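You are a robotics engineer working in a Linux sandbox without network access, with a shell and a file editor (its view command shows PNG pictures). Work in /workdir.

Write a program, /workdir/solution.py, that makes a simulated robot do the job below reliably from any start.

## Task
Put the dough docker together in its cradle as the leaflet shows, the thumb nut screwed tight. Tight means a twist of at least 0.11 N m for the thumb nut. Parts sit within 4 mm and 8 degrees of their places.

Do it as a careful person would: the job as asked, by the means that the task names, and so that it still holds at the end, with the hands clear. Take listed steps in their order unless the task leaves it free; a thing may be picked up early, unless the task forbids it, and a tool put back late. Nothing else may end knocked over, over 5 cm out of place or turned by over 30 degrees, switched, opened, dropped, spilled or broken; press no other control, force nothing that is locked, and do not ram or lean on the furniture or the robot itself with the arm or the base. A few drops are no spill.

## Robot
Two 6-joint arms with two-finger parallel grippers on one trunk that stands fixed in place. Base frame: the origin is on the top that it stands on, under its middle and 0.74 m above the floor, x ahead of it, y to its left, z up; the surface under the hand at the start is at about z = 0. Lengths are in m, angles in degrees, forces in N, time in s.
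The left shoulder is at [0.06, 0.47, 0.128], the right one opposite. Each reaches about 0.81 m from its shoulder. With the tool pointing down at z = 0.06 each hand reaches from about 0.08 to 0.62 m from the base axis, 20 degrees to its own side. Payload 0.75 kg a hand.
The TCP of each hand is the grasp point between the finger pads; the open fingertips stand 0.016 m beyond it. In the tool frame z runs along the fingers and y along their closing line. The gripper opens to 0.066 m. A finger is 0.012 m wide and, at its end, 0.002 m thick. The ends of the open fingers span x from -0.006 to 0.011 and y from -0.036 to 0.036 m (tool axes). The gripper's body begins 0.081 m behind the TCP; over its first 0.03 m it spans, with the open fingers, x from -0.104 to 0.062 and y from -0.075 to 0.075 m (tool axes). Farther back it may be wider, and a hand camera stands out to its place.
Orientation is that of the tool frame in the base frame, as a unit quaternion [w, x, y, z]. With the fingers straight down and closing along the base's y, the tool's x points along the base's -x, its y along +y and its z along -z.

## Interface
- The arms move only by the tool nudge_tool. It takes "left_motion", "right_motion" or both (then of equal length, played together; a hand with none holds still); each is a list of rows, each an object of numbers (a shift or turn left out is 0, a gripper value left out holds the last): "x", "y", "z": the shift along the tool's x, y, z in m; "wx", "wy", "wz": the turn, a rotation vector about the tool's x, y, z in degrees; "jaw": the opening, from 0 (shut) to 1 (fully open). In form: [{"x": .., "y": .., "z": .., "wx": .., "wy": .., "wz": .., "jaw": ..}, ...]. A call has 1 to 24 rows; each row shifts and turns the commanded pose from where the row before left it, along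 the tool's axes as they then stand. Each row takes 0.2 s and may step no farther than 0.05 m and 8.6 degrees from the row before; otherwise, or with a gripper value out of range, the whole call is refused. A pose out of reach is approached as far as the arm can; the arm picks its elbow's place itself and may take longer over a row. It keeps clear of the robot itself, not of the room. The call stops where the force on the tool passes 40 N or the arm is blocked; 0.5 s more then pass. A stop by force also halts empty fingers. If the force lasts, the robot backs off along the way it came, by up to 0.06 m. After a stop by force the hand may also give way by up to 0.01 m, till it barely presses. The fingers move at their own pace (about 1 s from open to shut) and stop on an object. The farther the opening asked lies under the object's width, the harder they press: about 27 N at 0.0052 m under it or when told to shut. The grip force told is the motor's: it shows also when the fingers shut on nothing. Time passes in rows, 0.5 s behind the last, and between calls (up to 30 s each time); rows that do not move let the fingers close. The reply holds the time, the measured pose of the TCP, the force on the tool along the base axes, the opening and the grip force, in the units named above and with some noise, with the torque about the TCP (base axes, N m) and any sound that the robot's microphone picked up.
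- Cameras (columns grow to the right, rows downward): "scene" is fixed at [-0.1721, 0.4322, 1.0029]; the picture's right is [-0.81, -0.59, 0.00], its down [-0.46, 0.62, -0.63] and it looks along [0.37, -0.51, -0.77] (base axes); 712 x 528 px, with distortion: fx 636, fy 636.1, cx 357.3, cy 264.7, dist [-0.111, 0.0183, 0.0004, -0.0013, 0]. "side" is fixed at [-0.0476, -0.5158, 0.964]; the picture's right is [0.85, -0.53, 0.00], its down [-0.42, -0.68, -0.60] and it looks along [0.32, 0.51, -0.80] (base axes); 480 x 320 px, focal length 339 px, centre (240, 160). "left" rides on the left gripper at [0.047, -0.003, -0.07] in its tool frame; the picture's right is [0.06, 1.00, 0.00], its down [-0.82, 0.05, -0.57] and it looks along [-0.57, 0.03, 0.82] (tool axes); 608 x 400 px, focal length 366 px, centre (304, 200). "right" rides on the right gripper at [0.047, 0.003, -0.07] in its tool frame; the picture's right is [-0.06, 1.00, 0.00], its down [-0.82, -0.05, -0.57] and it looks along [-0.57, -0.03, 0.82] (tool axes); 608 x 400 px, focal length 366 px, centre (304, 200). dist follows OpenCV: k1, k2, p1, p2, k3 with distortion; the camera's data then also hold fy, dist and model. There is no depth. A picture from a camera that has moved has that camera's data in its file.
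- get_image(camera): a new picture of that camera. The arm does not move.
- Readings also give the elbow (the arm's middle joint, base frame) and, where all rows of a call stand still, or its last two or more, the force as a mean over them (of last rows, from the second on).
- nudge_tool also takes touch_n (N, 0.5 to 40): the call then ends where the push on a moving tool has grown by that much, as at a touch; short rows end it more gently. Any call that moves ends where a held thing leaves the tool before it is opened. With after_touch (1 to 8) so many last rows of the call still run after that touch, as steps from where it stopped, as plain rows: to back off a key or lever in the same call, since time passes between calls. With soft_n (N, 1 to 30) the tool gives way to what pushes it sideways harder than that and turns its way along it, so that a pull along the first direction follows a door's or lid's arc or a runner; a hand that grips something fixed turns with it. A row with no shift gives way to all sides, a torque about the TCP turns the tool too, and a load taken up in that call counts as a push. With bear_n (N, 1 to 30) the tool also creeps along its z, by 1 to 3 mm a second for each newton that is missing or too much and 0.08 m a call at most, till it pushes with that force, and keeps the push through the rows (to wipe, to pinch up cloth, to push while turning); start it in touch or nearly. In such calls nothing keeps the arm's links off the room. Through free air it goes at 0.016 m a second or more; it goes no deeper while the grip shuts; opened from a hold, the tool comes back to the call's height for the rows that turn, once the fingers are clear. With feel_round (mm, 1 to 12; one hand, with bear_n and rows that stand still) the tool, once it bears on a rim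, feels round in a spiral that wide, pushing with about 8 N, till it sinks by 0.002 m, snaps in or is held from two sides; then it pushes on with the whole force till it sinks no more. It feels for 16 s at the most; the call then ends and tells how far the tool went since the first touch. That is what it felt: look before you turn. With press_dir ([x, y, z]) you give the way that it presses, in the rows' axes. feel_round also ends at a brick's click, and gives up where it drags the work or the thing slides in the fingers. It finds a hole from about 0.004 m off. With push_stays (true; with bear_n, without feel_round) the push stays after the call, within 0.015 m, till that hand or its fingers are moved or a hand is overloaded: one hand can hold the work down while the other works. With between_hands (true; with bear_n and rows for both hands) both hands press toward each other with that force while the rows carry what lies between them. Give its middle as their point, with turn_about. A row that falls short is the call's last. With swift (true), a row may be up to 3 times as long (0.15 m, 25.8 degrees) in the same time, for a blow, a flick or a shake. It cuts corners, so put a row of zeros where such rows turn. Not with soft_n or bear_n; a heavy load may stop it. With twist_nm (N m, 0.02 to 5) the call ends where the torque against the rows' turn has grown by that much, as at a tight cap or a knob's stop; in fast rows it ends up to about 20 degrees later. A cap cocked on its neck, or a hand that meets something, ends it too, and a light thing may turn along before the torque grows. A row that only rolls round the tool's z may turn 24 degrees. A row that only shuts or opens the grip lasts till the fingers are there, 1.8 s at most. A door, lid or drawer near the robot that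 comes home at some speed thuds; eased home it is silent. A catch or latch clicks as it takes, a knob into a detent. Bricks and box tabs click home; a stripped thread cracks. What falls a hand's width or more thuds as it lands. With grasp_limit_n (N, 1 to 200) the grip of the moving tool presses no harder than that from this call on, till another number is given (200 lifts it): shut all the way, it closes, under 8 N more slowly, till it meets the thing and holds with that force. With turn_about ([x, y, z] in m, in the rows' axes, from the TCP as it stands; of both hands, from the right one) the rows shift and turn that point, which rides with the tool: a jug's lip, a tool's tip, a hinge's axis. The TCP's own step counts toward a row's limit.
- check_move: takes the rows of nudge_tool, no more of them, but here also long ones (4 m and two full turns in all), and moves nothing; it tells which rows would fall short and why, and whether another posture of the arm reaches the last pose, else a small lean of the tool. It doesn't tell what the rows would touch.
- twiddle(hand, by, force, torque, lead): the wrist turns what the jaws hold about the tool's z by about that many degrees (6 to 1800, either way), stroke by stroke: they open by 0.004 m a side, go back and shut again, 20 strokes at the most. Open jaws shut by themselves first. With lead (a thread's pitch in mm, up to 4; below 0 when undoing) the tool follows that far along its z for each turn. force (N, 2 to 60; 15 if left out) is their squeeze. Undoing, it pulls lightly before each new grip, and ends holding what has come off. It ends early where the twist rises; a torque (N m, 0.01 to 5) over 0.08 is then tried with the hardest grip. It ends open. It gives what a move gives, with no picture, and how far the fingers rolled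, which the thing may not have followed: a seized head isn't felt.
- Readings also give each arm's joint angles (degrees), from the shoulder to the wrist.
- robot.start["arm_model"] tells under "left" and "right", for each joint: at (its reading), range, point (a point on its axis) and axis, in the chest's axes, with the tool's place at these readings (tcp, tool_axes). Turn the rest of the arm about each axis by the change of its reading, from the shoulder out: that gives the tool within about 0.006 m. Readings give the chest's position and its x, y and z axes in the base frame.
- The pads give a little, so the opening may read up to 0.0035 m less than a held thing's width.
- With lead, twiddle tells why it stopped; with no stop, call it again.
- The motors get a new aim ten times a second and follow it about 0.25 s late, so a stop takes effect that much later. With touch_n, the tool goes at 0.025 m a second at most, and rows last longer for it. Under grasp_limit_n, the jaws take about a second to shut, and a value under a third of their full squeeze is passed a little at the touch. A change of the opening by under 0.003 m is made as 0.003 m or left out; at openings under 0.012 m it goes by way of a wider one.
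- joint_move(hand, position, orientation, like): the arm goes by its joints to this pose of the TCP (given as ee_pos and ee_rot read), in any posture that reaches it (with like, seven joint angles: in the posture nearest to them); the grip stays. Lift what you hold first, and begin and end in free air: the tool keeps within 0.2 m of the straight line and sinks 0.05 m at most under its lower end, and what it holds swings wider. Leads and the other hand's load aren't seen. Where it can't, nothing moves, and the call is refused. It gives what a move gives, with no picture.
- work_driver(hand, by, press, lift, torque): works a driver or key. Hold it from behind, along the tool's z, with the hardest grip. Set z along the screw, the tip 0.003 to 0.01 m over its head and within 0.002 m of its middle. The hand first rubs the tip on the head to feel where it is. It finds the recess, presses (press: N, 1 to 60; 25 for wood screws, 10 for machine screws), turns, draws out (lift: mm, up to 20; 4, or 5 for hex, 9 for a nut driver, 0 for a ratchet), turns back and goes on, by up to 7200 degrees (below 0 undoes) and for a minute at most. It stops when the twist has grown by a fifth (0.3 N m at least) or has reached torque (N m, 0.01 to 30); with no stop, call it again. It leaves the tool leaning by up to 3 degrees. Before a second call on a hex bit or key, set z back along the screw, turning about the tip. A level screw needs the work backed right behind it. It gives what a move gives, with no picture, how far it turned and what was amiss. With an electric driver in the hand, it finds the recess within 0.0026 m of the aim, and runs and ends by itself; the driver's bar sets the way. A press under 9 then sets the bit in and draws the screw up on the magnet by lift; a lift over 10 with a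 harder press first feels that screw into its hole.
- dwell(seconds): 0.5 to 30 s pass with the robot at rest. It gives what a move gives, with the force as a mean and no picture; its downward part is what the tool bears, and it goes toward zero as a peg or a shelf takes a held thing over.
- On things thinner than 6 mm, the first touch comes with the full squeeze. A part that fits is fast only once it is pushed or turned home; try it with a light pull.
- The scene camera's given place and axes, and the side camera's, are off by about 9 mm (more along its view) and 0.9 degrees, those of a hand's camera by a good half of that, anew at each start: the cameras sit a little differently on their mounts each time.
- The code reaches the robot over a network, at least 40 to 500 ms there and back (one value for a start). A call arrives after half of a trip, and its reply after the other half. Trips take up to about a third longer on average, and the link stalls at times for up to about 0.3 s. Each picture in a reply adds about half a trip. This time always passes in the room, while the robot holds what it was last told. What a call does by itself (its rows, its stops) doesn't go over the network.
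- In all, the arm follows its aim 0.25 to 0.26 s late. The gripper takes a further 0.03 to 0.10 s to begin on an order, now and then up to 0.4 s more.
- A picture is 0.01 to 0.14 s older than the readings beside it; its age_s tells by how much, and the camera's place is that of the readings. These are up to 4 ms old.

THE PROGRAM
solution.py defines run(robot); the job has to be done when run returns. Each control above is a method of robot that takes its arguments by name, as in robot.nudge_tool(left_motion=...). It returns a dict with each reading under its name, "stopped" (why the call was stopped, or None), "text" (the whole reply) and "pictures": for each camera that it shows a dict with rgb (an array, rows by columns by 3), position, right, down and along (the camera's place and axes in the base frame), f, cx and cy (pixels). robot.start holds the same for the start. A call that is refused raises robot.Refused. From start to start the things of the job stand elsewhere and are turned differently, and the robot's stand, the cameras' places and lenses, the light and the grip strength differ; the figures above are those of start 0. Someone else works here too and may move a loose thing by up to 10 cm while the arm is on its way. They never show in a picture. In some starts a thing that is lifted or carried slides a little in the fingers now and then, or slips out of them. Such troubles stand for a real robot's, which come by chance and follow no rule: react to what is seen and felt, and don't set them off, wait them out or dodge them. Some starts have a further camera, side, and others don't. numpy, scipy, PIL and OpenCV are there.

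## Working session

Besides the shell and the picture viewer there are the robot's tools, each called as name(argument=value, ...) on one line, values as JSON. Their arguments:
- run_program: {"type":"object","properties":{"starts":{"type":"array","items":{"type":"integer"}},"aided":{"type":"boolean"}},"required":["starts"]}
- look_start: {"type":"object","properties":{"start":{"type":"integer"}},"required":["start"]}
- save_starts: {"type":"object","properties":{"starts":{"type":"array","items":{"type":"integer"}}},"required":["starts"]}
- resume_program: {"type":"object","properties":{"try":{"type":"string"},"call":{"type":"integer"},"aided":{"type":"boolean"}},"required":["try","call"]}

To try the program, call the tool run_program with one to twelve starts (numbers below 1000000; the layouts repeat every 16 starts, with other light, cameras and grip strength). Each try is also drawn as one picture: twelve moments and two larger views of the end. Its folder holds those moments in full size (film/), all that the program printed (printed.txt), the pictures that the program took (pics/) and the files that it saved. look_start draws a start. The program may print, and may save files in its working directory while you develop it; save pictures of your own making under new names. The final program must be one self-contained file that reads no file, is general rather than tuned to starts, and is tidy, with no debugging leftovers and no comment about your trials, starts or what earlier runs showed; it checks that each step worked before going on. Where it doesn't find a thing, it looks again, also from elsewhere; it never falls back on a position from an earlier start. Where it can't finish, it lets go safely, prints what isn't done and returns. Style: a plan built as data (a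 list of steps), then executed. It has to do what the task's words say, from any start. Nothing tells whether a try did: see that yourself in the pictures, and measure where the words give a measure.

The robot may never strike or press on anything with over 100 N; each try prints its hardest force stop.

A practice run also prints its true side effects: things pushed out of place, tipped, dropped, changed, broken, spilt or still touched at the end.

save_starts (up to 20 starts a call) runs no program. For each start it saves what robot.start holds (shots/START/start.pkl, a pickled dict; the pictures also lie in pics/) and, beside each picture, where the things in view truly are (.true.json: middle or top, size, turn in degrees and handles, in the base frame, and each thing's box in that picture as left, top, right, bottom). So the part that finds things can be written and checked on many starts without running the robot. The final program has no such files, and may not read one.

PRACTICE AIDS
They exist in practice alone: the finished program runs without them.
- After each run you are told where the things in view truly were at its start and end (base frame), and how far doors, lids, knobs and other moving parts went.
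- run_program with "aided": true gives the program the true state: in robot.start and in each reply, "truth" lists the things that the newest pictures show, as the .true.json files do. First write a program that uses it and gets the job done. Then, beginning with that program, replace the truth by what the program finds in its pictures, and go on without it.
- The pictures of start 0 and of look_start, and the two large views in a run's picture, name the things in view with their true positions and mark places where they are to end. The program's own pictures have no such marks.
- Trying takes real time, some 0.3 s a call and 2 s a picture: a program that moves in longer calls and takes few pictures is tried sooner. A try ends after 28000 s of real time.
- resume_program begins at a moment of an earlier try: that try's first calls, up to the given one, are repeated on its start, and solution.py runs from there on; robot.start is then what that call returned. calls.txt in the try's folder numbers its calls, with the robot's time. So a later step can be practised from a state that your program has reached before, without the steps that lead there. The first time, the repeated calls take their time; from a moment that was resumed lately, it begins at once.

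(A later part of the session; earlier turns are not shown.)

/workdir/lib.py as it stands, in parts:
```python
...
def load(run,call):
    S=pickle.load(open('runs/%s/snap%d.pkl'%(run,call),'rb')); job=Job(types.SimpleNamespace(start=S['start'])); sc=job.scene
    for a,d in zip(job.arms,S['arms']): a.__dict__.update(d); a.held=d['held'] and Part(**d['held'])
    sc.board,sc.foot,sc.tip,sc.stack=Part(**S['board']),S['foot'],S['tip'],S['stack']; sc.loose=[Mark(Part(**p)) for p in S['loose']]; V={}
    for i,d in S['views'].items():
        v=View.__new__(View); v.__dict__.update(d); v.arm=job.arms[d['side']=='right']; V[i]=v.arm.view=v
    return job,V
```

run_program(starts=[32,37,38,47,35,34,36,39,42,45,43,51], aided=true)

```text
start 32: the program ran to its end; ended at 1135 s after 619 calls; force stops 0; side effects: none; picture: runs/015_start32/film.png
truly, at the start (base frame, m): end bush middle [0.136, -0.032, 0.005], turned 54.0 degrees; pin wheel middle [0.156, 0.085, 0.017], turned 90.0 degrees; wheel spacer middle [0.132, -0.276, 0.005], turned -88.0 degrees; pin wheel middle [0.305, 0.065, 0.019], turned -69.0 degrees; wheel spacer middle [0.229, -0.062, 0.019], turned -172.0 degrees; pin wheel middle [0.444, 0.086, 0.019], turned -80.0 degrees; wheel spacer middle [0.216, -0.236, 0.019], turned -42.0 degrees; pin wheel middle [0.191, -0.341, 0.019], turned -128.0 degrees; wheel spacer middle [0.381, -0.294, 0.019], turned -92.0 degrees; pin wheel middle [0.318, -0.349, 0.019], turned -60.0 degrees; wheel spacer middle [0.438, -0.006, 0.019], turned -124.0 degrees; pin wheel middle [0.449, -0.327, 0.019], turned 86.0 degrees; end bush middle [0.365, -0.023, 0.019], turned 29.0 degrees; thumb nut middle [0.397, -0.214, 0.023], turned -86.0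 degrees; docker frame middle [0.331, -0.14, 0.095], turned -90.0 degrees; docker board middle [0.305, -0.14, 0.054], turned -90.0 degrees
truly, at the end (base frame, m): end bush middle [0.235, -0.139, 0.038], turned 86.0 degrees; pin wheel middle [0.235, -0.138, 0.107], turned 31.0 degrees; wheel spacer middle [0.235, -0.138, 0.097], turned -89.0 degrees; pin wheel middle [0.235, -0.139, 0.068], turned -89.0 degrees; wheel spacer middle [0.235, -0.139, 0.058], turned -168.0 degrees; pin wheel middle [0.236, -0.138, 0.147], turned -59.0 degrees; wheel spacer middle [0.235, -0.138, 0.078], turned -30.0 degrees; pin wheel middle [0.235, -0.139, 0.048], turned -119.0 degrees; wheel spacer middle [0.235, -0.138, 0.117], turned -63.0 degrees; pin wheel middle [0.235, -0.138, 0.088], turned -30.0 degrees; wheel spacer middle [0.235, -0.137, 0.137], turned -105.0 degrees; pin wheel middle [0.236, -0.137, 0.127], turned 151.0 degrees; end bush middle [0.236, -0.138, 0.157], turned 37.0 degrees; thumb nut middle [0.236, -0.137, 0.173], turned 32.0 degrees; napkin middle [0.311, -0.608, 0.02], its own corners [[0.301, -0.514, 0.0], [0.172, -0.622, 0.023], [0.398, -0.751, 0.0], [0.419, -0.629, 0.005]], 40% lying open; docker frame middle [0.331, -0.139, 0.095], turned -91.0 degrees
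thread part 12, a wheel: the wheel is not where it was
The dough docker is assembled.

start 37: the program ran to its end; ended at 1234 s after 689 calls; force stops 0; side effects: none; picture: runs/015_start37/film.png
truly, at the start (base frame, m): end bush middle [0.254, -0.091, 0.019], turned -173.0 degrees; pin wheel middle [0.19, 0.15, 0.011], turned -132.0 degrees; wheel spacer middle [0.214, -0.069, 0.019], turned -174.0 degrees; pin wheel middle [0.4, 0.072, 0.019], turned -90.0 degrees; wheel spacer middle [0.296, 0.017, 0.019], turned 11.0 degrees; pin wheel middle [0.495, 0.138, 0.019], turned 167.0 degrees; wheel spacer middle [0.296, 0.06, 0.019], turned 94.0 degrees; pin wheel middle [0.341, -0.337, 0.012], turned 136.0 degrees; wheel spacer middle [0.339, -0.163, 0.019], turned -132.0 degrees; pin wheel middle [0.355, -0.245, 0.019], turned -27.0 degrees; wheel spacer middle [0.381, -0.093, 0.019], turned -6.0 degrees; pin wheel middle [0.469, -0.223, 0.019], turned 103.0 degrees; end bush middle [0.453, 0.002, 0.019], turned 68.0 degrees; thumb nut middle [0.492, -0.113, 0.023], turned 103.0 degrees; docker frame middle [0.381, -0.04, 0.095], turned -90.0 degrees; docker board middle [0.355, -0.04, 0.054], turned -90.0 degrees
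truly, at the end (base frame, m): end bush middle [0.284, -0.04, 0.038], turned -51.0 degrees; pin wheel middle [0.285, -0.039, 0.068], turned -61.0 degrees; wheel spacer middle [0.285, -0.039, 0.078], turned 159.0 degrees; pin wheel middle [0.285, -0.04, 0.048], turned -150.0 degrees; wheel spacer middle [0.285, -0.039, 0.058], turned 134.0 degrees; pin wheel middle [0.284, -0.039, 0.127], turned 120.0 degrees; wheel spacer middle [0.284, -0.039, 0.097], turned 104.0 degrees; pin wheel middle [0.284, -0.039, 0.147], turned -58.0 degrees; wheel spacer middle [0.284, -0.039, 0.137], turned -119.0 degrees; pin wheel middle [0.285, -0.039, 0.088], turned -30.0 degrees; wheel spacer middle [0.284, -0.039, 0.117], turned -34.0 degrees; pin wheel middle [0.284, -0.039, 0.107], turned 150.0 degrees; end bush middle [0.284, -0.039, 0.157], turned 40.0 degrees; thumb nut middle [0.285, -0.039, 0.173], turned -117.0 degrees; napkin middle [0.361, -0.508, 0.02], its own corners [[0.351, -0.415, 0.0], [0.222, -0.522, 0.023], [0.447, -0.651, 0.0], [0.469, -0.529, 0.005]], 40% lying open
The dough docker is assembled.

start 38: the program ran to its end; ended at 1372 s after 693 calls; force stops 0; side effects: none; picture: runs/015_start38/film.png
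truly, at the start (base frame, m): end bush middle [0.168, 0.106, 0.005], turned -150.0 degrees; pin wheel middle [0.214, 0.247, 0.016], turned -118.0 degrees; wheel spacer middle [0.167, -0.09, 0.005], turned 71.0 degrees; pin wheel middle [0.355, 0.165, 0.019], turned -69.0 degrees; wheel spacer middle [0.309, -0.122, 0.019], turned -31.0 degrees; pin wheel middle [0.445, 0.165, 0.019], turned -55.0 degrees; wheel spacer middle [0.276, 0.021, 0.019], turned -150.0 degrees; pin wheel middle [0.38, -0.349, 0.005], turned -148.0 degrees; wheel spacer middle [0.4, 0.033, 0.019], turned -169.0 degrees; pin wheel middle [0.355, -0.245, 0.019], turned -27.0 degrees; wheel spacer middle [0.343, 0.003, 0.019], turned -155.0 degrees; pin wheel middle [0.454, -0.196, 0.019], turned 144.0 degrees; end bush middle [0.42, -0.109, 0.019], turned -51.0 degrees; thumb nut middle [0.47, -0.108, 0.023], turned -113.0 degrees; docker frame middle [0.381, -0.04, 0.095], turned -90.0 degrees; docker board middle [0.355, -0.04, 0.054], turned -90.0 degrees
truly, at the end (base frame, m): end bush middle [0.285, -0.038, 0.157], turned -168.0 degrees; pin wheel middle [0.285, -0.038, 0.127], turned -60.0 degrees; wheel spacer middle [0.285, -0.038, 0.117], turned 59.0 degrees; pin wheel middle [0.285, -0.039, 0.048], turned -120.0 degrees; wheel spacer middle [0.284, -0.038, 0.097], turned -19.0 degrees; pin wheel middle [0.285, -0.038, 0.107], turned 2.0 degrees; wheel spacer middle [0.284, -0.039, 0.058], turned -156.0 degrees; pin wheel middle [0.285, -0.038, 0.147], turned -152.0 degrees; wheel spacer middle [0.285, -0.038, 0.137], turned 149.0 degrees; pin wheel middle [0.285, -0.039, 0.068], turned -30.0 degrees; wheel spacer middle [0.285, -0.038, 0.078], turned -9.0 degrees; pin wheel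 middle [0.285, -0.039, 0.088], turned 150.0 degrees; end bush middle [0.284, -0.039, 0.038], turned -84.0 degrees; thumb nut middle [0.285, -0.038, 0.173], turned 22.0 degrees; napkin middle [0.361, -0.508, 0.02], its own corners [[0.351, -0.415, 0.0], [0.222, -0.522, 0.023], [0.447, -0.651, 0.0], [0.469, -0.529, 0.005]], 40% lying open
thread part 10, a wheel: the wheel is not where it was
The dough docker is assembled.

start 47: the program ran to its end; ended at 1563 s after 892 calls; force stops 0; side effects: none; picture: runs/015_start47/film.png
truly, at the start (base frame, m): end bush middle [0.169, -0.024, 0.005], turned 132.0 degrees; pin wheel middle [0.305, 0.228, 0.019], turned 2.0 degrees; wheel spacer middle [0.245, -0.074, 0.019], turned 134.0 degrees; pin wheel middle [0.35, 0.094, 0.019], turned -19.0 degrees; wheel spacer middle [0.271, 0.044, 0.019], turned -163.0 degrees; pin wheel middle [0.456, 0.163, 0.019], turned 34.0 degrees; wheel spacer middle [0.201, 0.183, 0.011], turned 93.0 degrees; pin wheel middle [0.382, -0.342, 0.01], turned -42.0 degrees; wheel spacer middle [0.497, 0.052, 0.019], turned 32.0 degrees; pin wheel middle [0.368, -0.232, 0.019], turned 2.0 degrees; wheel spacer middle [0.444, 0.026, 0.019], turned -177.0 degrees; pin wheel middle [0.451, -0.128, 0.019], turned -150.0 degrees; end bush middle [0.445, 0.075, 0.019], turned -6.0 degrees; thumb nut middle [0.382, 0.003, 0.023], turned -19.0 degrees; docker frame middle [0.381, -0.04, 0.095], turned -90.0 degrees; docker board middle [0.355, -0.04, 0.054], turned -90.0 degrees
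truly, at the end (base frame, m): end bush middle [0.284, -0.039, 0.038], turned 98.0 degrees; pin wheel middle [0.285, -0.038, 0.127], turned -29.0 degrees; wheel spacer middle [0.285, -0.038, 0.058], turned 66.0 degrees; pin wheel middle [0.285, -0.039, 0.048], turned -61.0 degrees; wheel spacer middle [0.285, -0.038, 0.078], turned -156.0 degrees; pin wheel middle [0.285, -0.038, 0.107], turned 2.0 degrees; wheel spacer middle [0.285, -0.038, 0.117], turned 180.0 degrees; pin wheel middle [0.285, -0.037, 0.147], turned 121.0 degrees; wheel spacer middle [0.285, -0.038, 0.137], turned -116.0 degrees; pin wheel middle [0.285, -0.038, 0.088], turned 1.0 degrees; wheel spacer middle [0.285, -0.038, 0.097], turned 129.0 degrees; pin wheel middle [0.284, -0.038, 0.068], turned -180.0 degrees; end bush middle [0.285, -0.037, 0.157], turned -175.0 degrees; thumb nut middle [0.285, -0.037, 0.173], turned 126.0 degrees; napkin middle [0.361, -0.508, 0.02], its own corners [[0.351, -0.415, 0.0], [0.222, -0.522, 0.023], [0.447, -0.651, 0.0], [0.469, -0.529, 0.005]], 40% lying open
thread part 9, a spacer: the right arm stopped: stopped in row 7 (right hand): the held thing left the tool; the commanded pose is now the measured one
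The dough docker is assembled.

start 35: the program ran to its end; ended at 1144 s after 625 calls; force stops 0; side effects: none; picture: runs/015_start35/film.png
truly, at the start (base frame, m): end bush middle [0.141, -0.152, 0.005], turned 64.0 degrees; pin wheel middle [0.195, 0.102, 0.019], turned -39.0 degrees; wheel spacer middle [0.153, -0.071, 0.01], turned 89.0 degrees; pin wheel middle [0.305, 0.065, 0.019], turned -69.0 degrees; wheel spacer middle [0.281, -0.08, 0.019], turned 106.0 degrees; pin wheel middle [0.375, -0.041, 0.019], turned 126.0 degrees; wheel spacer middle [0.266, -0.214, 0.019], turned 172.0 degrees; pin wheel middle [0.203, -0.327, 0.019], turned 176.0 degrees; wheel spacer middle [0.478, -0.046, 0.005], turned 21.0 degrees; pin wheel middle [0.3, -0.324, 0.019], turned 151.0 degrees; wheel spacer middle [0.449, -0.339, 0.019], turned -48.0 degrees; pin wheel middle [0.389, -0.268, 0.019], turned 87.0 degrees; end bush middle [0.374, -0.184, 0.019], turned -49.0 degrees; thumb nut middle [0.465, -0.192, 0.014], turned 90.0 degrees; napkin middle [0.311, -0.608, 0.02], its own corners [[0.301, -0.515, 0.0], [0.172, -0.622, 0.023], [0.397, -0.751, 0.0], [0.419, -0.629, 0.005]], 40% lying open; docker frame middle [0.331, -0.14, 0.095], turned -90.0 degrees
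truly, at the end (base frame, m): end bush middle [0.235, -0.139, 0.038], turned -50.0 degrees; pin wheel middle [0.235, -0.137, 0.147], turned -29.0 degrees; wheel spacer middle [0.235, -0.138, 0.097], turned 141.0 degrees; pin wheel middle [0.235, -0.137, 0.127], turned -59.0 degrees; wheel spacer middle [0.235, -0.138, 0.058], turned -99.0 degrees; pin wheel middle [0.235, -0.138, 0.048], turned 117.0 degrees; wheel spacer middle [0.235, -0.138, 0.078], turned 170.0 degrees; pin wheel middle [0.235, -0.138, 0.068], turned -177.0 degrees; wheel spacer middle [0.235, -0.137, 0.117], turned 31.0 degrees; pin wheel middle [0.235, -0.138, 0.088], turned -149.0 degrees; wheel spacer middle [0.235, -0.137, 0.137], turned -4.0 degrees; pin wheel middle [0.235, -0.137, 0.107], turned 121.0 degrees; end bush middle [0.236, -0.137, 0.157], turned -65.0 degrees; thumb nut middle [0.235, -0.137, 0.173], turned -73.0 degrees; napkin middle [0.311, -0.608, 0.02], its own corners [[0.301, -0.515, 0.0], [0.172, -0.622, 0.023], [0.397, -0.751, 0.0], [0.419, -0.629, 0.005]], 40% lying open; docker frame middle [0.331, -0.139, 0.095], turned -91.0 degrees
thread part 6, a wheel: the fingers do not get down round the wheel
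thread part 7, a spacer: the spacer is not where it was
start the thumb nut: the nut is not where it was
The dough docker is assembled.

start 34: the program ran to its end; ended at 1279 s after 710 calls; force stops 0; side effects: none; picture: runs/015_start34/film.png
truly, at the start (base frame, m): end bush middle [0.23, -0.094, 0.019], turned -16.0 degrees; pin wheel middle [0.226, 0.16, 0.019], turned -149.0 degrees; wheel spacer middle [0.162, -0.126, 0.005], turned 115.0 degrees; pin wheel middle [0.355, 0.115, 0.019], turned -69.0 degrees; wheel spacer middle [0.284, -0.203, 0.019], turned -140.0 degrees; pin wheel middle [0.374, 0.027, 0.019], turned -73.0 degrees; wheel spacer middle [0.303, 0.041, 0.019], turned -53.0 degrees; pin wheel middle [0.239, -0.393, 0.01], turned -65.0 degrees; wheel spacer middle [0.495, -0.235, 0.019], turned 78.0 degrees; pin wheel middle [0.443, -0.173, 0.019], turned -1.0 degrees; wheel spacer middle [0.531, -0.045, 0.005], turned -61.0 degrees; pin wheel middle [0.349, -0.251, 0.019], turned -155.0 degrees; end bush middle [0.339, -0.146, 0.019], turned 13.0 degrees; thumb nut middle [0.499, 0.027, 0.023], turned 151.0 degrees; docker frame middle [0.381, -0.09, 0.095], turned -90.0 degrees; docker board middle [0.355, -0.09, 0.054], turned -90.0 degrees
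truly, at the end (base frame, m): end bush middle [0.285, -0.089, 0.038], turned -79.0 degrees; pin wheel middle [0.285, -0.088, 0.127], turned -119.0 degrees; wheel spacer middle [0.285, -0.088, 0.078], turned 96.0 degrees; pin wheel middle [0.285, -0.088, 0.107], turned -59.0 degrees; wheel spacer middle [0.285, -0.089, 0.058], turned -126.0 degrees; pin wheel middle [0.285, -0.089, 0.048], turned -90.0 degrees; wheel spacer middle [0.285, -0.088, 0.097], turned -63.0 degrees; pin wheel middle [0.285, -0.087, 0.147], turned 92.0 degrees; wheel spacer middle [0.285, -0.088, 0.137], turned 114.0 degrees; pin wheel middle [0.285, -0.088, 0.088], turned -27.0 degrees; wheel spacer middle [0.285, -0.088, 0.117], turned -111.0 degrees; pin wheel middle [0.285, -0.088, 0.068], turned -151.0 degrees; end bush middle [0.285, -0.087, 0.157], turned -29.0 degrees; thumb nut middle [0.285, -0.088, 0.173], turned -97.0 degrees; napkin middle [0.361, -0.558, 0.02], its own corners [[0.351, -0.464, 0.0], [0.222, -0.572, 0.023], [0.448, -0.701, 0.0], [0.469, -0.579, 0.005]], 40% lying open; docker frame middle [0.38, -0.089, 0.095], turned -91.0 degrees
The dough docker is assembled.

start 36: the program ran to its end; ended at 1353 s after 722 calls; force stops 0; side effects: none; picture: runs/015_start36/film.png
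truly, at the start (base frame, m): end bush middle [0.22, -0.158, 0.019], turned 119.0 degrees; pin wheel middle [0.219, 0.158, 0.019], turned 17.0 degrees; wheel spacer middle [0.176, -0.037, 0.005], turned -176.0 degrees; pin wheel middle [0.355, 0.165, 0.019], turned -69.0 degrees; wheel spacer middle [0.433, -0.329, 0.011], turned -23.0 degrees; pin wheel middle [0.465, 0.122, 0.019], turned -56.0 degrees; wheel spacer middle [0.316, 0.008, 0.019], turned 136.0 degrees; pin wheel middle [0.344, -0.345, 0.009], turned 155.0 degrees; wheel spacer middle [0.458, -0.104, 0.019], turned -76.0 degrees; pin wheel middle [0.355, -0.245, 0.019], turned -27.0 degrees; wheel spacer middle [0.407, -0.146, 0.019], turned 11.0 degrees; pin wheel middle [0.451, -0.209, 0.019], turned -177.0 degrees; end bush middle [0.481, 0.047, 0.019], turned 75.0 degrees; thumb nut middle [0.379, -0.099, 0.023], turned -139.0 degrees; docker frame middle [0.381, -0.04, 0.095], turned -90.0 degrees; docker board middle [0.355, -0.04, 0.054], turned -90.0 degrees
truly, at the end (base frame, m): end bush middle [0.284, -0.039, 0.038], turned 119.0 degrees; pin wheel middle [0.285, -0.039, 0.048], turned -30.0 degrees; wheel spacer middle [0.285, -0.039, 0.078], turned 167.0 degrees; pin wheel middle [0.285, -0.039, 0.068], turned -121.0 degrees; wheel spacer middle [0.284, -0.039, 0.137], turned 117.0 degrees; pin wheel middle [0.285, -0.039, 0.127], turned -89.0 degrees; wheel spacer middle [0.285, -0.04, 0.058], turned -81.0 degrees; pin wheel middle [0.285, -0.04, 0.147], turned -59.0 degrees; wheel spacer middle [0.284, -0.04, 0.117], turned -106.0 degrees; pin wheel middle [0.285, -0.039, 0.088], turned -30.0 degrees; wheel spacer middle [0.284, -0.039, 0.097], turned 30.0 degrees; pin wheel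 middle [0.284, -0.039, 0.107], turned -119.0 degrees; end bush middle [0.284, -0.039, 0.157], turned 26.0 degrees; thumb nut middle [0.285, -0.04, 0.173], turned -16.0 degrees; napkin middle [0.36, -0.504, 0.018], its own corners [[0.351, -0.414, 0.0], [0.222, -0.522, 0.023], [0.446, -0.65, 0.0], [0.496, -0.501, 0.004]], 41% lying open
thread part 11, a spacer: the spacer is not where it was
The dough docker is assembled.

start 39: the program ran to its end; ended at 1520 s after 795 calls; force stops 0; side effects: none; picture: runs/015_start39/film.png
truly, at the start (base frame, m): end bush middle [0.26, 0.069, 0.019], turned -162.0 degrees; pin wheel middle [0.204, 0.235, 0.016], turned -176.0 degrees; wheel spacer middle [0.232, -0.025, 0.019], turned 52.0 degrees; pin wheel middle [0.355, 0.165, 0.019], turned -69.0 degrees; wheel spacer middle [0.288, 0.023, 0.019], turned -109.0 degrees; pin wheel middle [0.485, 0.189, 0.019], turned -77.0 degrees; wheel spacer middle [0.331, 0.003, 0.019], turned -22.0 degrees; pin wheel middle [0.244, -0.343, 0.01], turned -101.0 degrees; wheel spacer middle [0.403, -0.133, 0.019], turned 4.0 degrees; pin wheel middle [0.355, -0.245, 0.019], turned -27.0 degrees; wheel spacer middle [0.497, -0.094, 0.019], turned -49.0 degrees; pin wheel middle [0.474, -0.208, 0.019], turned -52.0 degrees; end bush middle [0.422, -0.087, 0.019], turned 178.0 degrees; thumb nut middle [0.341, -0.16, 0.023], turned 36.0 degrees; docker frame middle [0.381, -0.04, 0.095], turned -90.0 degrees; docker board middle [0.355, -0.04, 0.054], turned -90.0 degrees
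truly, at the end (base frame, m): end bush middle [0.284, -0.039, 0.038], turned -174.0 degrees; pin wheel middle [0.284, -0.039, 0.107], turned -150.0 degrees; wheel spacer middle [0.284, -0.039, 0.058], turned -28.0 degrees; pin wheel middle [0.284, -0.04, 0.048], turned -121.0 degrees; wheel spacer middle [0.284, -0.039, 0.097], turned -129.0 degrees; pin wheel middle [0.284, -0.038, 0.127], turned -121.0 degrees; wheel spacer middle [0.284, -0.039, 0.078], turned 151.0 degrees; pin wheel middle [0.284, -0.038, 0.147], turned 61.0 degrees; wheel spacer middle [0.284, -0.038, 0.117], turned 23.0 degrees; pin wheel middle [0.284, -0.039, 0.068], turned -30.0 degrees; wheel spacer middle [0.284, -0.038, 0.137], turned -83.0 degrees; pin wheel middle [0.284, -0.039, 0.088], turned -29.0 degrees; end bush middle [0.284, -0.038, 0.157], turned 164.0 degrees; thumb nut middle [0.284, -0.038, 0.173], turned -163.0 degrees; napkin middle [0.361, -0.508, 0.02], its own corners [[0.351, -0.414, 0.0], [0.222, -0.522, 0.023], [0.448, -0.651, 0.0], [0.469, -0.529, 0.005]], 40% lying open
thread part 3, a spacer: the spacer does not go down the axle
thread part 5, a spacer: the fingers do not get down round the spacer
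thread part 8, a wheel: the wheel is not where it was
thread part 8, a wheel: the wheel is not where it was
The dough docker is assembled.

start 42: the program ran to its end; ended at 1649 s after 887 calls; force stops 0; side effects: none; picture: runs/015_start42/film.png
truly, at the start (base frame, m): end bush middle [0.225, 0.039, 0.019], turned -82.0 degrees; pin wheel middle [0.226, 0.215, 0.019], turned 27.0 degrees; wheel spacer middle [0.165, -0.014, 0.005], turned 25.0 degrees; pin wheel middle [0.355, 0.165, 0.019], turned -69.0 degrees; wheel spacer middle [0.419, -0.333, 0.005], turned -134.0 degrees; pin wheel middle [0.481, 0.168, 0.019], turned -142.0 degrees; wheel spacer middle [0.307, -0.001, 0.019], turned 106.0 degrees; pin wheel middle [0.198, -0.319, 0.014], turned -125.0 degrees; wheel spacer middle [0.439, 0.014, 0.019], turned 170.0 degrees; pin wheel middle [0.359, -0.222, 0.019], turned 162.0 degrees; wheel spacer middle [0.391, 0.022, 0.019], turned -90.0 degrees; pin wheel middle [0.452, -0.238, 0.019], turned 93.0 degrees; end bush middle [0.49, 0.041, 0.019], turned 126.0 degrees; thumb nut middle [0.496, -0.167, 0.023], turned 153.0 degrees; docker frame middle [0.381, -0.04, 0.095], turned -90.0 degrees; docker board middle [0.355, -0.04, 0.054], turned -90.0 degrees
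truly, at the end (base frame, m): end bush middle [0.286, -0.04, 0.038], turned -79.0 degrees; pin wheel middle [0.286, -0.041, 0.107], turned -30.0 degrees; wheel spacer middle [0.286, -0.041, 0.078], turned 16.0 degrees; pin wheel middle [0.286, -0.041, 0.068], turned -120.0 degrees; wheel spacer middle [0.286, -0.042, 0.137], turned 132.0 degrees; pin wheel middle [0.286, -0.041, 0.127], turned 150.0 degrees; wheel spacer middle [0.286, -0.04, 0.058], turned -120.0 degrees; pin wheel middle [0.286, -0.042, 0.147], turned -87.0 degrees; wheel spacer middle [0.286, -0.041, 0.117], turned 136.0 degrees; pin wheel middle [0.285, -0.04, 0.048], turned -179.0 degrees; wheel spacer middle [0.286, -0.041, 0.097], turned 58.0 degrees; pin wheel middle [0.286, -0.041, 0.088], turned 120.0 degrees; end bush middle [0.286, -0.042, 0.157], turned 66.0 degrees; thumb nut middle [0.286, -0.042, 0.173], turned -26.0 degrees; napkin middle [0.361, -0.508, 0.02], its own corners [[0.351, -0.414, 0.0], [0.222, -0.522, 0.023], [0.448, -0.651, 0.0], [0.469, -0.529, 0.005]], 40% lying open
thread part 9, a spacer: the left arm stopped: stopped in row 6 (left hand): the held thing left the tool; the commanded pose is now the measured one
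thread part 11, a spacer: the spacer is not where it was
thread part 11, a spacer: the spacer does not go down the axle
thread part 11, a spacer: the right arm stopped: stopped in row 16 (right hand): the held thing left the tool; the commanded pose is now the measured one
thread part 11, a spacer: the spacer is not where it was
The dough docker is assembled.

start 45: the program ran to its end; ended at 1470 s after 782 calls; force stops 0; side effects: none; picture: runs/015_start45/film.png
truly, at the start (base frame, m): end bush middle [0.218, 0.084, 0.019], turned -97.0 degrees; pin wheel middle [0.225, 0.174, 0.019], turned -137.0 degrees; wheel spacer middle [0.218, -0.135, 0.019], turned -50.0 degrees; pin wheel middle [0.355, 0.165, 0.019], turned -69.0 degrees; wheel spacer middle [0.312, 0.058, 0.019], turned -170.0 degrees; pin wheel middle [0.448, 0.144, 0.019], turned 41.0 degrees; wheel spacer middle [0.286, 0.237, 0.019], turned 5.0 degrees; pin wheel middle [0.199, -0.207, 0.014], turned -148.0 degrees; wheel spacer middle [0.443, -0.08, 0.019], turned 171.0 degrees; pin wheel middle [0.37, -0.214, 0.019], turned 173.0 degrees; wheel spacer middle [0.482, 0.007, 0.019], turned -123.0 degrees; pin wheel middle [0.462, -0.264, 0.019], turned -149.0 degrees; end bush middle [0.365, 0.018, 0.019], turned 78.0 degrees; thumb nut middle [0.397, 0.062, 0.023], turned -175.0 degrees; docker frame middle [0.381, -0.04, 0.095], turned -90.0 degrees; docker board middle [0.355, -0.04, 0.054], turned -90.0 degrees
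truly, at the end (base frame, m): end bush middle [0.285, -0.041, 0.157], turned -92.0 degrees; pin wheel middle [0.284, -0.041, 0.107], turned -88.0 degrees; wheel spacer middle [0.285, -0.04, 0.078], turned -72.0 degrees; pin wheel middle [0.285, -0.041, 0.088], turned -148.0 degrees; wheel spacer middle [0.284, -0.041, 0.058], turned 178.0 degrees; pin wheel middle [0.285, -0.041, 0.127], turned -27.0 degrees; wheel spacer middle [0.285, -0.041, 0.137], turned -44.0 degrees; pin wheel middle [0.284, -0.041, 0.048], turned 90.0 degrees; wheel spacer middle [0.285, -0.041, 0.097], turned 111.0 degrees; pin wheel middle [0.285, -0.04, 0.068], turned -180.0 degrees; wheel spacer middle [0.285, -0.041, 0.117], turned 163.0 degrees; pin wheel middle [0.285, -0.041, 0.147], turned -88.0 degrees; end bush middle [0.285, -0.04, 0.038], turned -152.0 degrees; thumb nut middle [0.285, -0.042, 0.173], turned -71.0 degrees; napkin middle [0.361, -0.508, 0.02], its own corners [[0.351, -0.415, 0.0], [0.222, -0.522, 0.023], [0.447, -0.651, 0.0], [0.469, -0.529, 0.005]], 40% lying open
thread part 1, a bush: the bush is not where it was
The dough docker is assembled.

start 43: the program ran to its end; ended at 1310 s after 770 calls; force stops 0; side effects: none; picture: runs/015_start43/film.png
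truly, at the start (base frame, m): end bush middle [0.165, 0.012, 0.005], turned -91.0 degrees; pin wheel middle [0.224, 0.191, 0.019], turned 109.0 degrees; wheel spacer middle [0.19, 0.123, 0.005], turned -146.0 degrees; pin wheel middle [0.472, 0.117, 0.019], turned -163.0 degrees; wheel spacer middle [0.334, 0.106, 0.019], turned 101.0 degrees; pin wheel middle [0.494, 0.196, 0.019], turned -88.0 degrees; wheel spacer middle [0.289, 0.223, 0.019], turned -176.0 degrees; pin wheel middle [0.254, -0.251, 0.019], turned 162.0 degrees; wheel spacer middle [0.436, -0.036, 0.019], turned 55.0 degrees; pin wheel middle [0.374, -0.195, 0.019], turned -132.0 degrees; wheel spacer middle [0.352, 0.055, 0.019], turned 101.0 degrees; pin wheel middle [0.478, -0.176, 0.019], turned -20.0 degrees; end bush middle [0.494, -0.052, 0.019], turned 143.0 degrees; thumb nut middle [0.364, 0.168, 0.023], turned -106.0 degrees; docker frame middle [0.381, 0.01, 0.095], turned -90.0 degrees; docker board middle [0.355, 0.01, 0.054], turned -90.0 degrees
truly, at the end (base frame, m): end bush middle [0.284, 0.01, 0.038], turned -65.0 degrees; pin wheel middle [0.284, 0.01, 0.048], turned 121.0 degrees; wheel spacer middle [0.284, 0.008, 0.097], turned 165.0 degrees; pin wheel middle [0.284, 0.009, 0.068], turned 179.0 degrees; wheel spacer middle [0.284, 0.009, 0.078], turned 83.0 degrees; pin wheel middle [0.284, 0.008, 0.147], turned -121.0 degrees; wheel spacer middle [0.284, 0.008, 0.137], turned 161.0 degrees; pin wheel middle [0.284, 0.008, 0.107], turned 179.0 degrees; wheel spacer middle [0.284, 0.008, 0.117], turned 71.0 degrees; pin wheel middle [0.284, 0.009, 0.088], turned -61.0 degrees; pin wheel middle [0.284, 0.008, 0.127], turned 27.0 degrees; end bush middle [0.284,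 0.008, 0.157], turned -13.0 degrees; thumb nut middle [0.285, 0.008, 0.173], turned -43.0 degrees; napkin middle [0.361, -0.458, 0.02], its own corners [[0.351, -0.364, 0.0], [0.222, -0.472, 0.023], [0.448, -0.601, 0.0], [0.469, -0.479, 0.005]], 40% lying open
thread part 13, a bush: the right arm stopped: stopped in row 5 (right hand): the held thing left the tool; the commanded pose is now the measured one
The dough docker is assembled.

start 51: the program ran to its end; ended at 1093 s after 619 calls; force stops 0; side effects: none; picture: runs/015_start51/film.png
truly, at the start (base frame, m): end bush middle [0.141, -0.152, 0.005], turned 64.0 degrees; pin wheel middle [0.195, 0.102, 0.019], turned -39.0 degrees; wheel spacer middle [0.153, -0.071, 0.01], turned 89.0 degrees; pin wheel middle [0.305, 0.065, 0.019], turned -69.0 degrees; wheel spacer middle [0.281, -0.08, 0.019], turned 106.0 degrees; pin wheel middle [0.375, -0.041, 0.019], turned 126.0 degrees; wheel spacer middle [0.266, -0.214, 0.019], turned 172.0 degrees; pin wheel middle [0.203, -0.327, 0.019], turned 176.0 degrees; wheel spacer middle [0.478, -0.046, 0.005], turned 21.0 degrees; pin wheel middle [0.3, -0.324, 0.019], turned 151.0 degrees; wheel spacer middle [0.449, -0.339, 0.019], turned -48.0 degrees; pin wheel middle [0.389, -0.268, 0.019], turned 87.0 degrees; end bush middle [0.374, -0.184, 0.019], turned -49.0 degrees; thumb nut middle [0.465, -0.192, 0.014], turned 91.0 degrees; docker frame middle [0.331, -0.14, 0.095], turned -90.0 degrees; docker board middle [0.305, -0.14, 0.054], turned -90.0 degrees
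truly, at the end (base frame, m): end bush middle [0.236, -0.139, 0.038], turned -49.0 degrees; pin wheel middle [0.236, -0.139, 0.147], turned -29.0 degrees; wheel spacer middle [0.236, -0.139, 0.137], turned -62.0 degrees; pin wheel middle [0.236, -0.139, 0.127], turned -58.0 degrees; wheel spacer middle [0.236, -0.139, 0.058], turned -106.0 degrees; pin wheel middle [0.236, -0.139, 0.048], turned 118.0 degrees; wheel spacer middle [0.236, -0.139, 0.078], turned -171.0 degrees; pin wheel middle [0.235, -0.14, 0.068], turned -179.0 degrees; wheel spacer middle [0.235, -0.139, 0.097], turned 31.0 degrees; pin wheel middle [0.235, -0.139, 0.088], turned 152.0 degrees; wheel spacer middle [0.236, -0.139, 0.117], turned -6.0 degrees; pin wheel middle [0.236, -0.139, 0.107], turned 121.0 degrees; end bush middle [0.236, -0.139, 0.157], turned -65.0 degrees; thumb nut middle [0.236, -0.139, 0.173], turned -2.0 degrees; napkin middle [0.311, -0.608, 0.02], its own corners [[0.301, -0.514, 0.0], [0.172, -0.622, 0.023], [0.398, -0.751, 0.0], [0.419, -0.629, 0.005]], 40% lying open; docker frame middle [0.331, -0.14, 0.095], turned -90.0 degrees
thread part 5, a spacer: the spacer is not where it was
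thread part 5, a spacer: the spacer is not where it was
start the thumb nut: the nut is not where it was
The dough docker is assembled.
```

```bash
cd /workdir && for r in runs/015_*; do echo "== $r $(tail -1 $r/log.txt) | twist $(grep ' twist' $r/log.txt | awk '{printf "%s ",$4}')"; grep -E 'TROUBLE|SEARCH|SOUND|REFUSED' $r/log.txt | grep -v 'torque grew' | cut -c1-130; done; cat > t52.py <<'E'
import pickle,sys,numpy as np
for run in sys.argv[1:]:
    L=pickle.load(open(run+'/log.pkl','rb')); last=None; print(run)
    for i,(n,k,r) in enumerate(L):
        for t in r.get('truth') or []:
            if t['name']=='napkin':
                key=[v for kk,v in t.items() if 'corner' in kk]; c=np.array(key[0]) if key else np.array(t['centre'])
                if last is None or abs(c-last).max()>0.003: print('  ',i,n,t['centre'],c.tolist(),r.get('right_ee_pos')); last=c
E
python t52.py runs/015_start36 runs/014_start20
```

```text
== runs/015_start32  619  1135s END cpu 36 s pictures 144 | twist 0.198 0.185 0.223 
 432   785s TROUBLE the wheel is not where it was
 432   785s SEARCH wheel
== runs/015_start34  710  1279s END cpu 50 s pictures 162 | twist 0.175 0.209 
== runs/015_start35  625  1144s END cpu 65 s pictures 152 | twist 0.157 0.213 
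 214   395s TROUBLE the fingers do not get down round the wheel
 250   468s TROUBLE the spacer is not where it was
 494   884s TROUBLE the nut is not where it was
== runs/015_start36  722  1353s END cpu 48 s pictures 161 | twist 0.138 0.202 0.220 
 461   865s TROUBLE the spacer is not where it was
== runs/015_start37  689  1234s END cpu 48 s pictures 156 | twist 0.203 0.225 
== runs/015_start38  693  1372s END cpu 51 s pictures 157 | twist 0.177 0.218 
 391   788s TROUBLE the wheel is not where it was
== runs/015_start39  795  1520s END cpu 79 s pictures 179 | twist 0.195 0.228 
 180   361s TROUBLE the spacer does not go down the axle
 243   477s TROUBLE the fingers do not get down round the spacer
 388   764s TROUBLE the wheel is not where it was
 412   813s TROUBLE the wheel is not where it was
== runs/015_start42  887  1649s END cpu 78 s pictures 202 | twist 0.203 0.193 0.222 
 412   772s TROUBLE the left arm stopped: stopped in row 6 (left hand): the held thing left the tool; the commanded pose is now th
 514   954s TROUBLE the spacer is not where it was
 539   992s TROUBLE the spacer does not go down the axle
 542   999s SOUND heard: thud
 542   999s TROUBLE the right arm stopped: stopped in row 16 (right hand): the held thing left the tool; the commanded pose is now
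 554  1020s TROUBLE the spacer is not where it was
== runs/015_start43  770  1310s END cpu 50 s pictures 163 | twist 0.172 0.194 0.212 
 582   981s TROUBLE the right arm stopped: stopped in row 5 (right hand): the held thing left the tool; the commanded pose is now 
 583   982s SEARCH bush
== runs/015_start45  782  1470s END cpu 53 s pictures 177 | twist 0.205 
  42   114s TROUBLE the bush is not where it was
== runs/015_start47  892  1563s END cpu 91 s pictures 199 | twist 0.190 0.202 0.215 
 442   780s SOUND heard: thud
 442   780s TROUBLE the right arm stopped: stopped in row 7 (right hand): the held thing left the tool; the commanded pose is now 
 567   997s SEARCH spacer
== runs/015_start51  619  1093s END cpu 65 s pictures 151 | twist 0.175 0.212 
 169   308s TROUBLE the spacer is not where it was
 172   327s TROUBLE the spacer is not where it was
 488   842s TROUBLE the nut is not where it was
 488   842s SEARCH nut
runs/015_start36
   5 nudge_tool [0.361, -0.508, 0.02] [[0.222, -0.522, 0.023], [0.447, -0.651, 0.0], [0.496, -0.501, 0.0], [0.312, -0.407, 0.005]] [0.2767, -0.4617, 0.2748]
   464 nudge_tool [0.359, -0.506, 0.018] [[0.223, -0.522, 0.022], [0.446, -0.651, 0.0], [0.503, -0.473, 0.003], [0.294, -0.414, 0.008]] [0.4375, -0.3797, 0.0523]
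   466 nudge_tool [0.36, -0.506, 0.017] [[0.222, -0.522, 0.023], [0.446, -0.65, 0.0], [0.506, -0.47, 0.005], [0.312, -0.407, 0.004]] [0.4363, -0.359, 0.0312]
   468 nudge_tool [0.36, -0.505, 0.018] [[0.222, -0.522, 0.023], [0.446, -0.65, 0.0], [0.506, -0.47, 0.005], [0.294, -0.413, 0.008]] [0.4379, -0.3554, 0.0302]
   469 nudge_tool [0.36, -0.504, 0.018] [[0.222, -0.522, 0.023], [0.446, -0.65, 0.0], [0.507, -0.461, 0.003], [0.294, -0.413, 0.008]] [0.4388, -0.3461, 0.021]
runs/014_start20
   5 nudge_tool [0.361, -0.508, 0.02] [[0.222, -0.522, 0.023], [0.448, -0.651, 0.0], [0.496, -0.5, 0.0], [0.312, -0.407, 0.005]] [0.2706, -0.4691, 0.2721]
   393 nudge_tool [0.361, -0.509, 0.018] [[0.222, -0.522, 0.023], [0.446, -0.652, 0.0], [0.51, -0.489, 0.003], [0.312, -0.408, 0.004]] [0.4346, -0.3812, 0.051]
   397 nudge_tool [0.361, -0.508, 0.018] [[0.222, -0.521, 0.023], [0.446, -0.652, 0.0], [0.509, -0.486, 0.002], [0.312, -0.408, 0.004]] [0.4374, -0.3566, 0.0302]
   398 nudge_tool [0.361, -0.506, 0.018] [[0.222, -0.521, 0.023], [0.446, -0.652, 0.0], [0.51, -0.473, 0.0], [0.293, -0.415, 0.009]] [0.4367, -0.3466, 0.0196]
   399 nudge_tool [0.361, -0.506, 0.018] [[0.222, -0.521, 0.023], [0.446, -0.652, 0.0], [0.511, -0.473, 0.001], [0.311, -0.408, 0.004]] [0.4389, -0.3464, 0.0206]
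   401 nudge_tool [0.361, -0.507, 0.018] [[0.222, -0.521, 0.023], [0.446, -0.652, 0.0], [0.511, -0.474, 0.003], [0.293, -0.413, 0.01]] [0.4369, -0.3452, 0.0522]
```

```bash
cd /workdir && python - <<'E'
import json
for st in (0,4,11):
    T=json.load(open('shots/%d/pics/000_scene.true.json'%st))['things']
    print(st,sorted(set(t['name'] for t in T)))
    for t in T:
        if t['name']=='napkin': print(t)
E
f(){ awk -v a=$2 -v b=$3 '$1>=a && $1<=b' runs/015_start$1/log.txt | cut -c1-150; echo ---; }; f 35 206 222; f 39 172 182; f 39 236 250; f 42 528 560
```

```text
0 ['docker frame', 'end bush', 'napkin', 'pin wheel', 'thumb nut', 'wheel spacer']
{'name': 'napkin', 'centre': [0.311, -0.608, 0.02], 'corners': [[0.172, -0.622, 0.023], [0.398, -0.751, 0.0], [0.446, -0.6, 0.0], [0.262, -0.507, 0.005]], 'top_z': 0.058, 'own_corners': [[0.301, -0.514, 0.0], [0.172, -0.622, 0.023], [0.398, -0.751, 0.0], [0.419, -0.629, 0.005]], 'lies_open': 0.4, 'box': [391, 113, 497, 196]}
4 ['docker board', 'docker frame', 'end bush', 'pin wheel', 'thumb nut', 'wheel spacer']
11 ['docker board', 'docker frame', 'end bush', 'pin wheel', 'thumb nut', 'wheel spacer']
 207   384s sight right [291.0 -325.3 20.4] q 0.842 [0.0 -0.0] err[-9.0 -1.3 1.4] tilt 0 yaw 151.0 cost 0.043 lean 0
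 209   386s sight right [291.1 -325.3 20.4] q 0.856 [0.0 -0.0] err[-8.9 -1.3 1.4] tilt 0 yaw 151.0 cost 0.044 lean 0
 210   389s settle [-0.1 0.5 0.4] 1
 211   391s   line [-1.0 -0.2 -1.6] F [0.7 1.4 -1.5]
 214   395s settle [-1.9 -0.4 -3.3] 3
 214   395s TROUBLE the fingers do not get down round the wheel
 214   395s RECOVER [([0.33, -0.139, 0.095], 2)]
 216   397s === THREAD 6 wheel
 218   401s sight right [290.8 -324.9 20.7] q 0.781 [-0.0 0.0] err[-9.2 -0.9 1.7] tilt 0 yaw 151.0 cost 0.127 lean 0
 220   403s sight right [290.5 -324.8 20.3] q 0.824 [-0.0 0.0] err[-9.5 -0.8 1.3] tilt 0 yaw 151.0 cost 0.127 lean 0
 221   406s settle [0.6 -0.8 1.5] 1
 222   408s   line [-0.1 0.1 -0.6] F [0.5 0.1 0.3]
 222   408s settle [0.1 0.1 0.6] 0
---
 174   352s held [2.5 -0.1 11.6] [1.8 -1.0] q 0.882 w 20.000
 174   352s tip [292.5 -35.5 175.5] q 0.798 1.000 [0.77, 0.77, 0.85] off [-0.4 3.6] [([0.38, -0.039, 0.095], 1)]
 177   357s settle [0.6 0.4 1.0] 2
 178   357s held [2.7 -0.1 11.4] [2.3 -0.6] q 0.896 w 20.000
 179   359s   line [0.1 1.6 3.0] F [-0.5 0.5 0.1]
 180   361s   line [0.1 1.8 7.7] F [-0.8 1.1 5.2]
 180   361s TROUBLE the spacer does not go down the axle
 181   362s RECOVER [([0.38, -0.039, 0.095], 1)]
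 182   363s === THREAD 3 spacer
---
 238   468s sight right [337.7 4.2 19.3] q 0.831 [0.0 0.0] err[6.7 1.2 0.3] tilt 0 yaw -22.0 cost 3.182 lean 5
 240   472s sight right [337.8 4.7 20.0] q 0.827 [-0.0 0.0] err[6.8 1.7 1.0] tilt 0 yaw -22.0 cost 3.091 lean 5
 242   476s settle [-0.6 -0.1 -0.8] 1
 243   477s   line [1.4 1.1 6.1] F [-2.4 -3.7 -0.5]
 243   477s TROUBLE the fingers do not get down round the spacer
 243   477s RECOVER [([0.38, -0.039, 0.095], 2)]
 245   479s === THREAD 5 spacer
---
 531   982s held [3.6 -0.1 10.2] [-7.8 0.2] q 0.929 w 19.500
 531   982s tip [288.9 -42.1 175.5] q 0.842 1.000 [0.87, 0.7, 0.96] off [0.5 -5.3] [([0.381, -0.041, 0.095], 1)]
 537   990s settle [0.5 0.0 -1.7] 5
 538   990s held [3.1 -0.1 10.8] [-9.7 0.2] q 0.946 w 19.500
 539   992s   line [-0.7 -0.7 7.9] F [0.0 -1.2 3.2]
 539   992s TROUBLE the spacer does not go down the axle
 540   993s RECOVER [([0.381, -0.041, 0.095], 1)]
 541   994s === THREAD 11 spacer
 542   999s STOPPED stopped in row 16 (right hand): the held thing left the tool; the commanded pose is now the measured one
 542   999s SOUND heard: thud
 542   999s TROUBLE the right arm stopped: stopped in row 16 (right hand): the held thing left the tool; the commanded pose is now the measured one
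 542   999s RECOVER [([0.381, -0.041, 0.095], 1)]
 543  1000s === THREAD 11 spacer
 547  1005s on_stack None None None None [([0.381, -0.041, 0.095], 2)]
 549  1009s on_stack None None None None [([0.381, -0.041, 0.095], 2)]
 551  1014s on_stack None None None None [([0.381, -0.041, 0.095], 2)]
 554  1020s TROUBLE the spacer is not where it was
 554  1020s RECOVER [([0.381, -0.041, 0.095], 2)]
---
```

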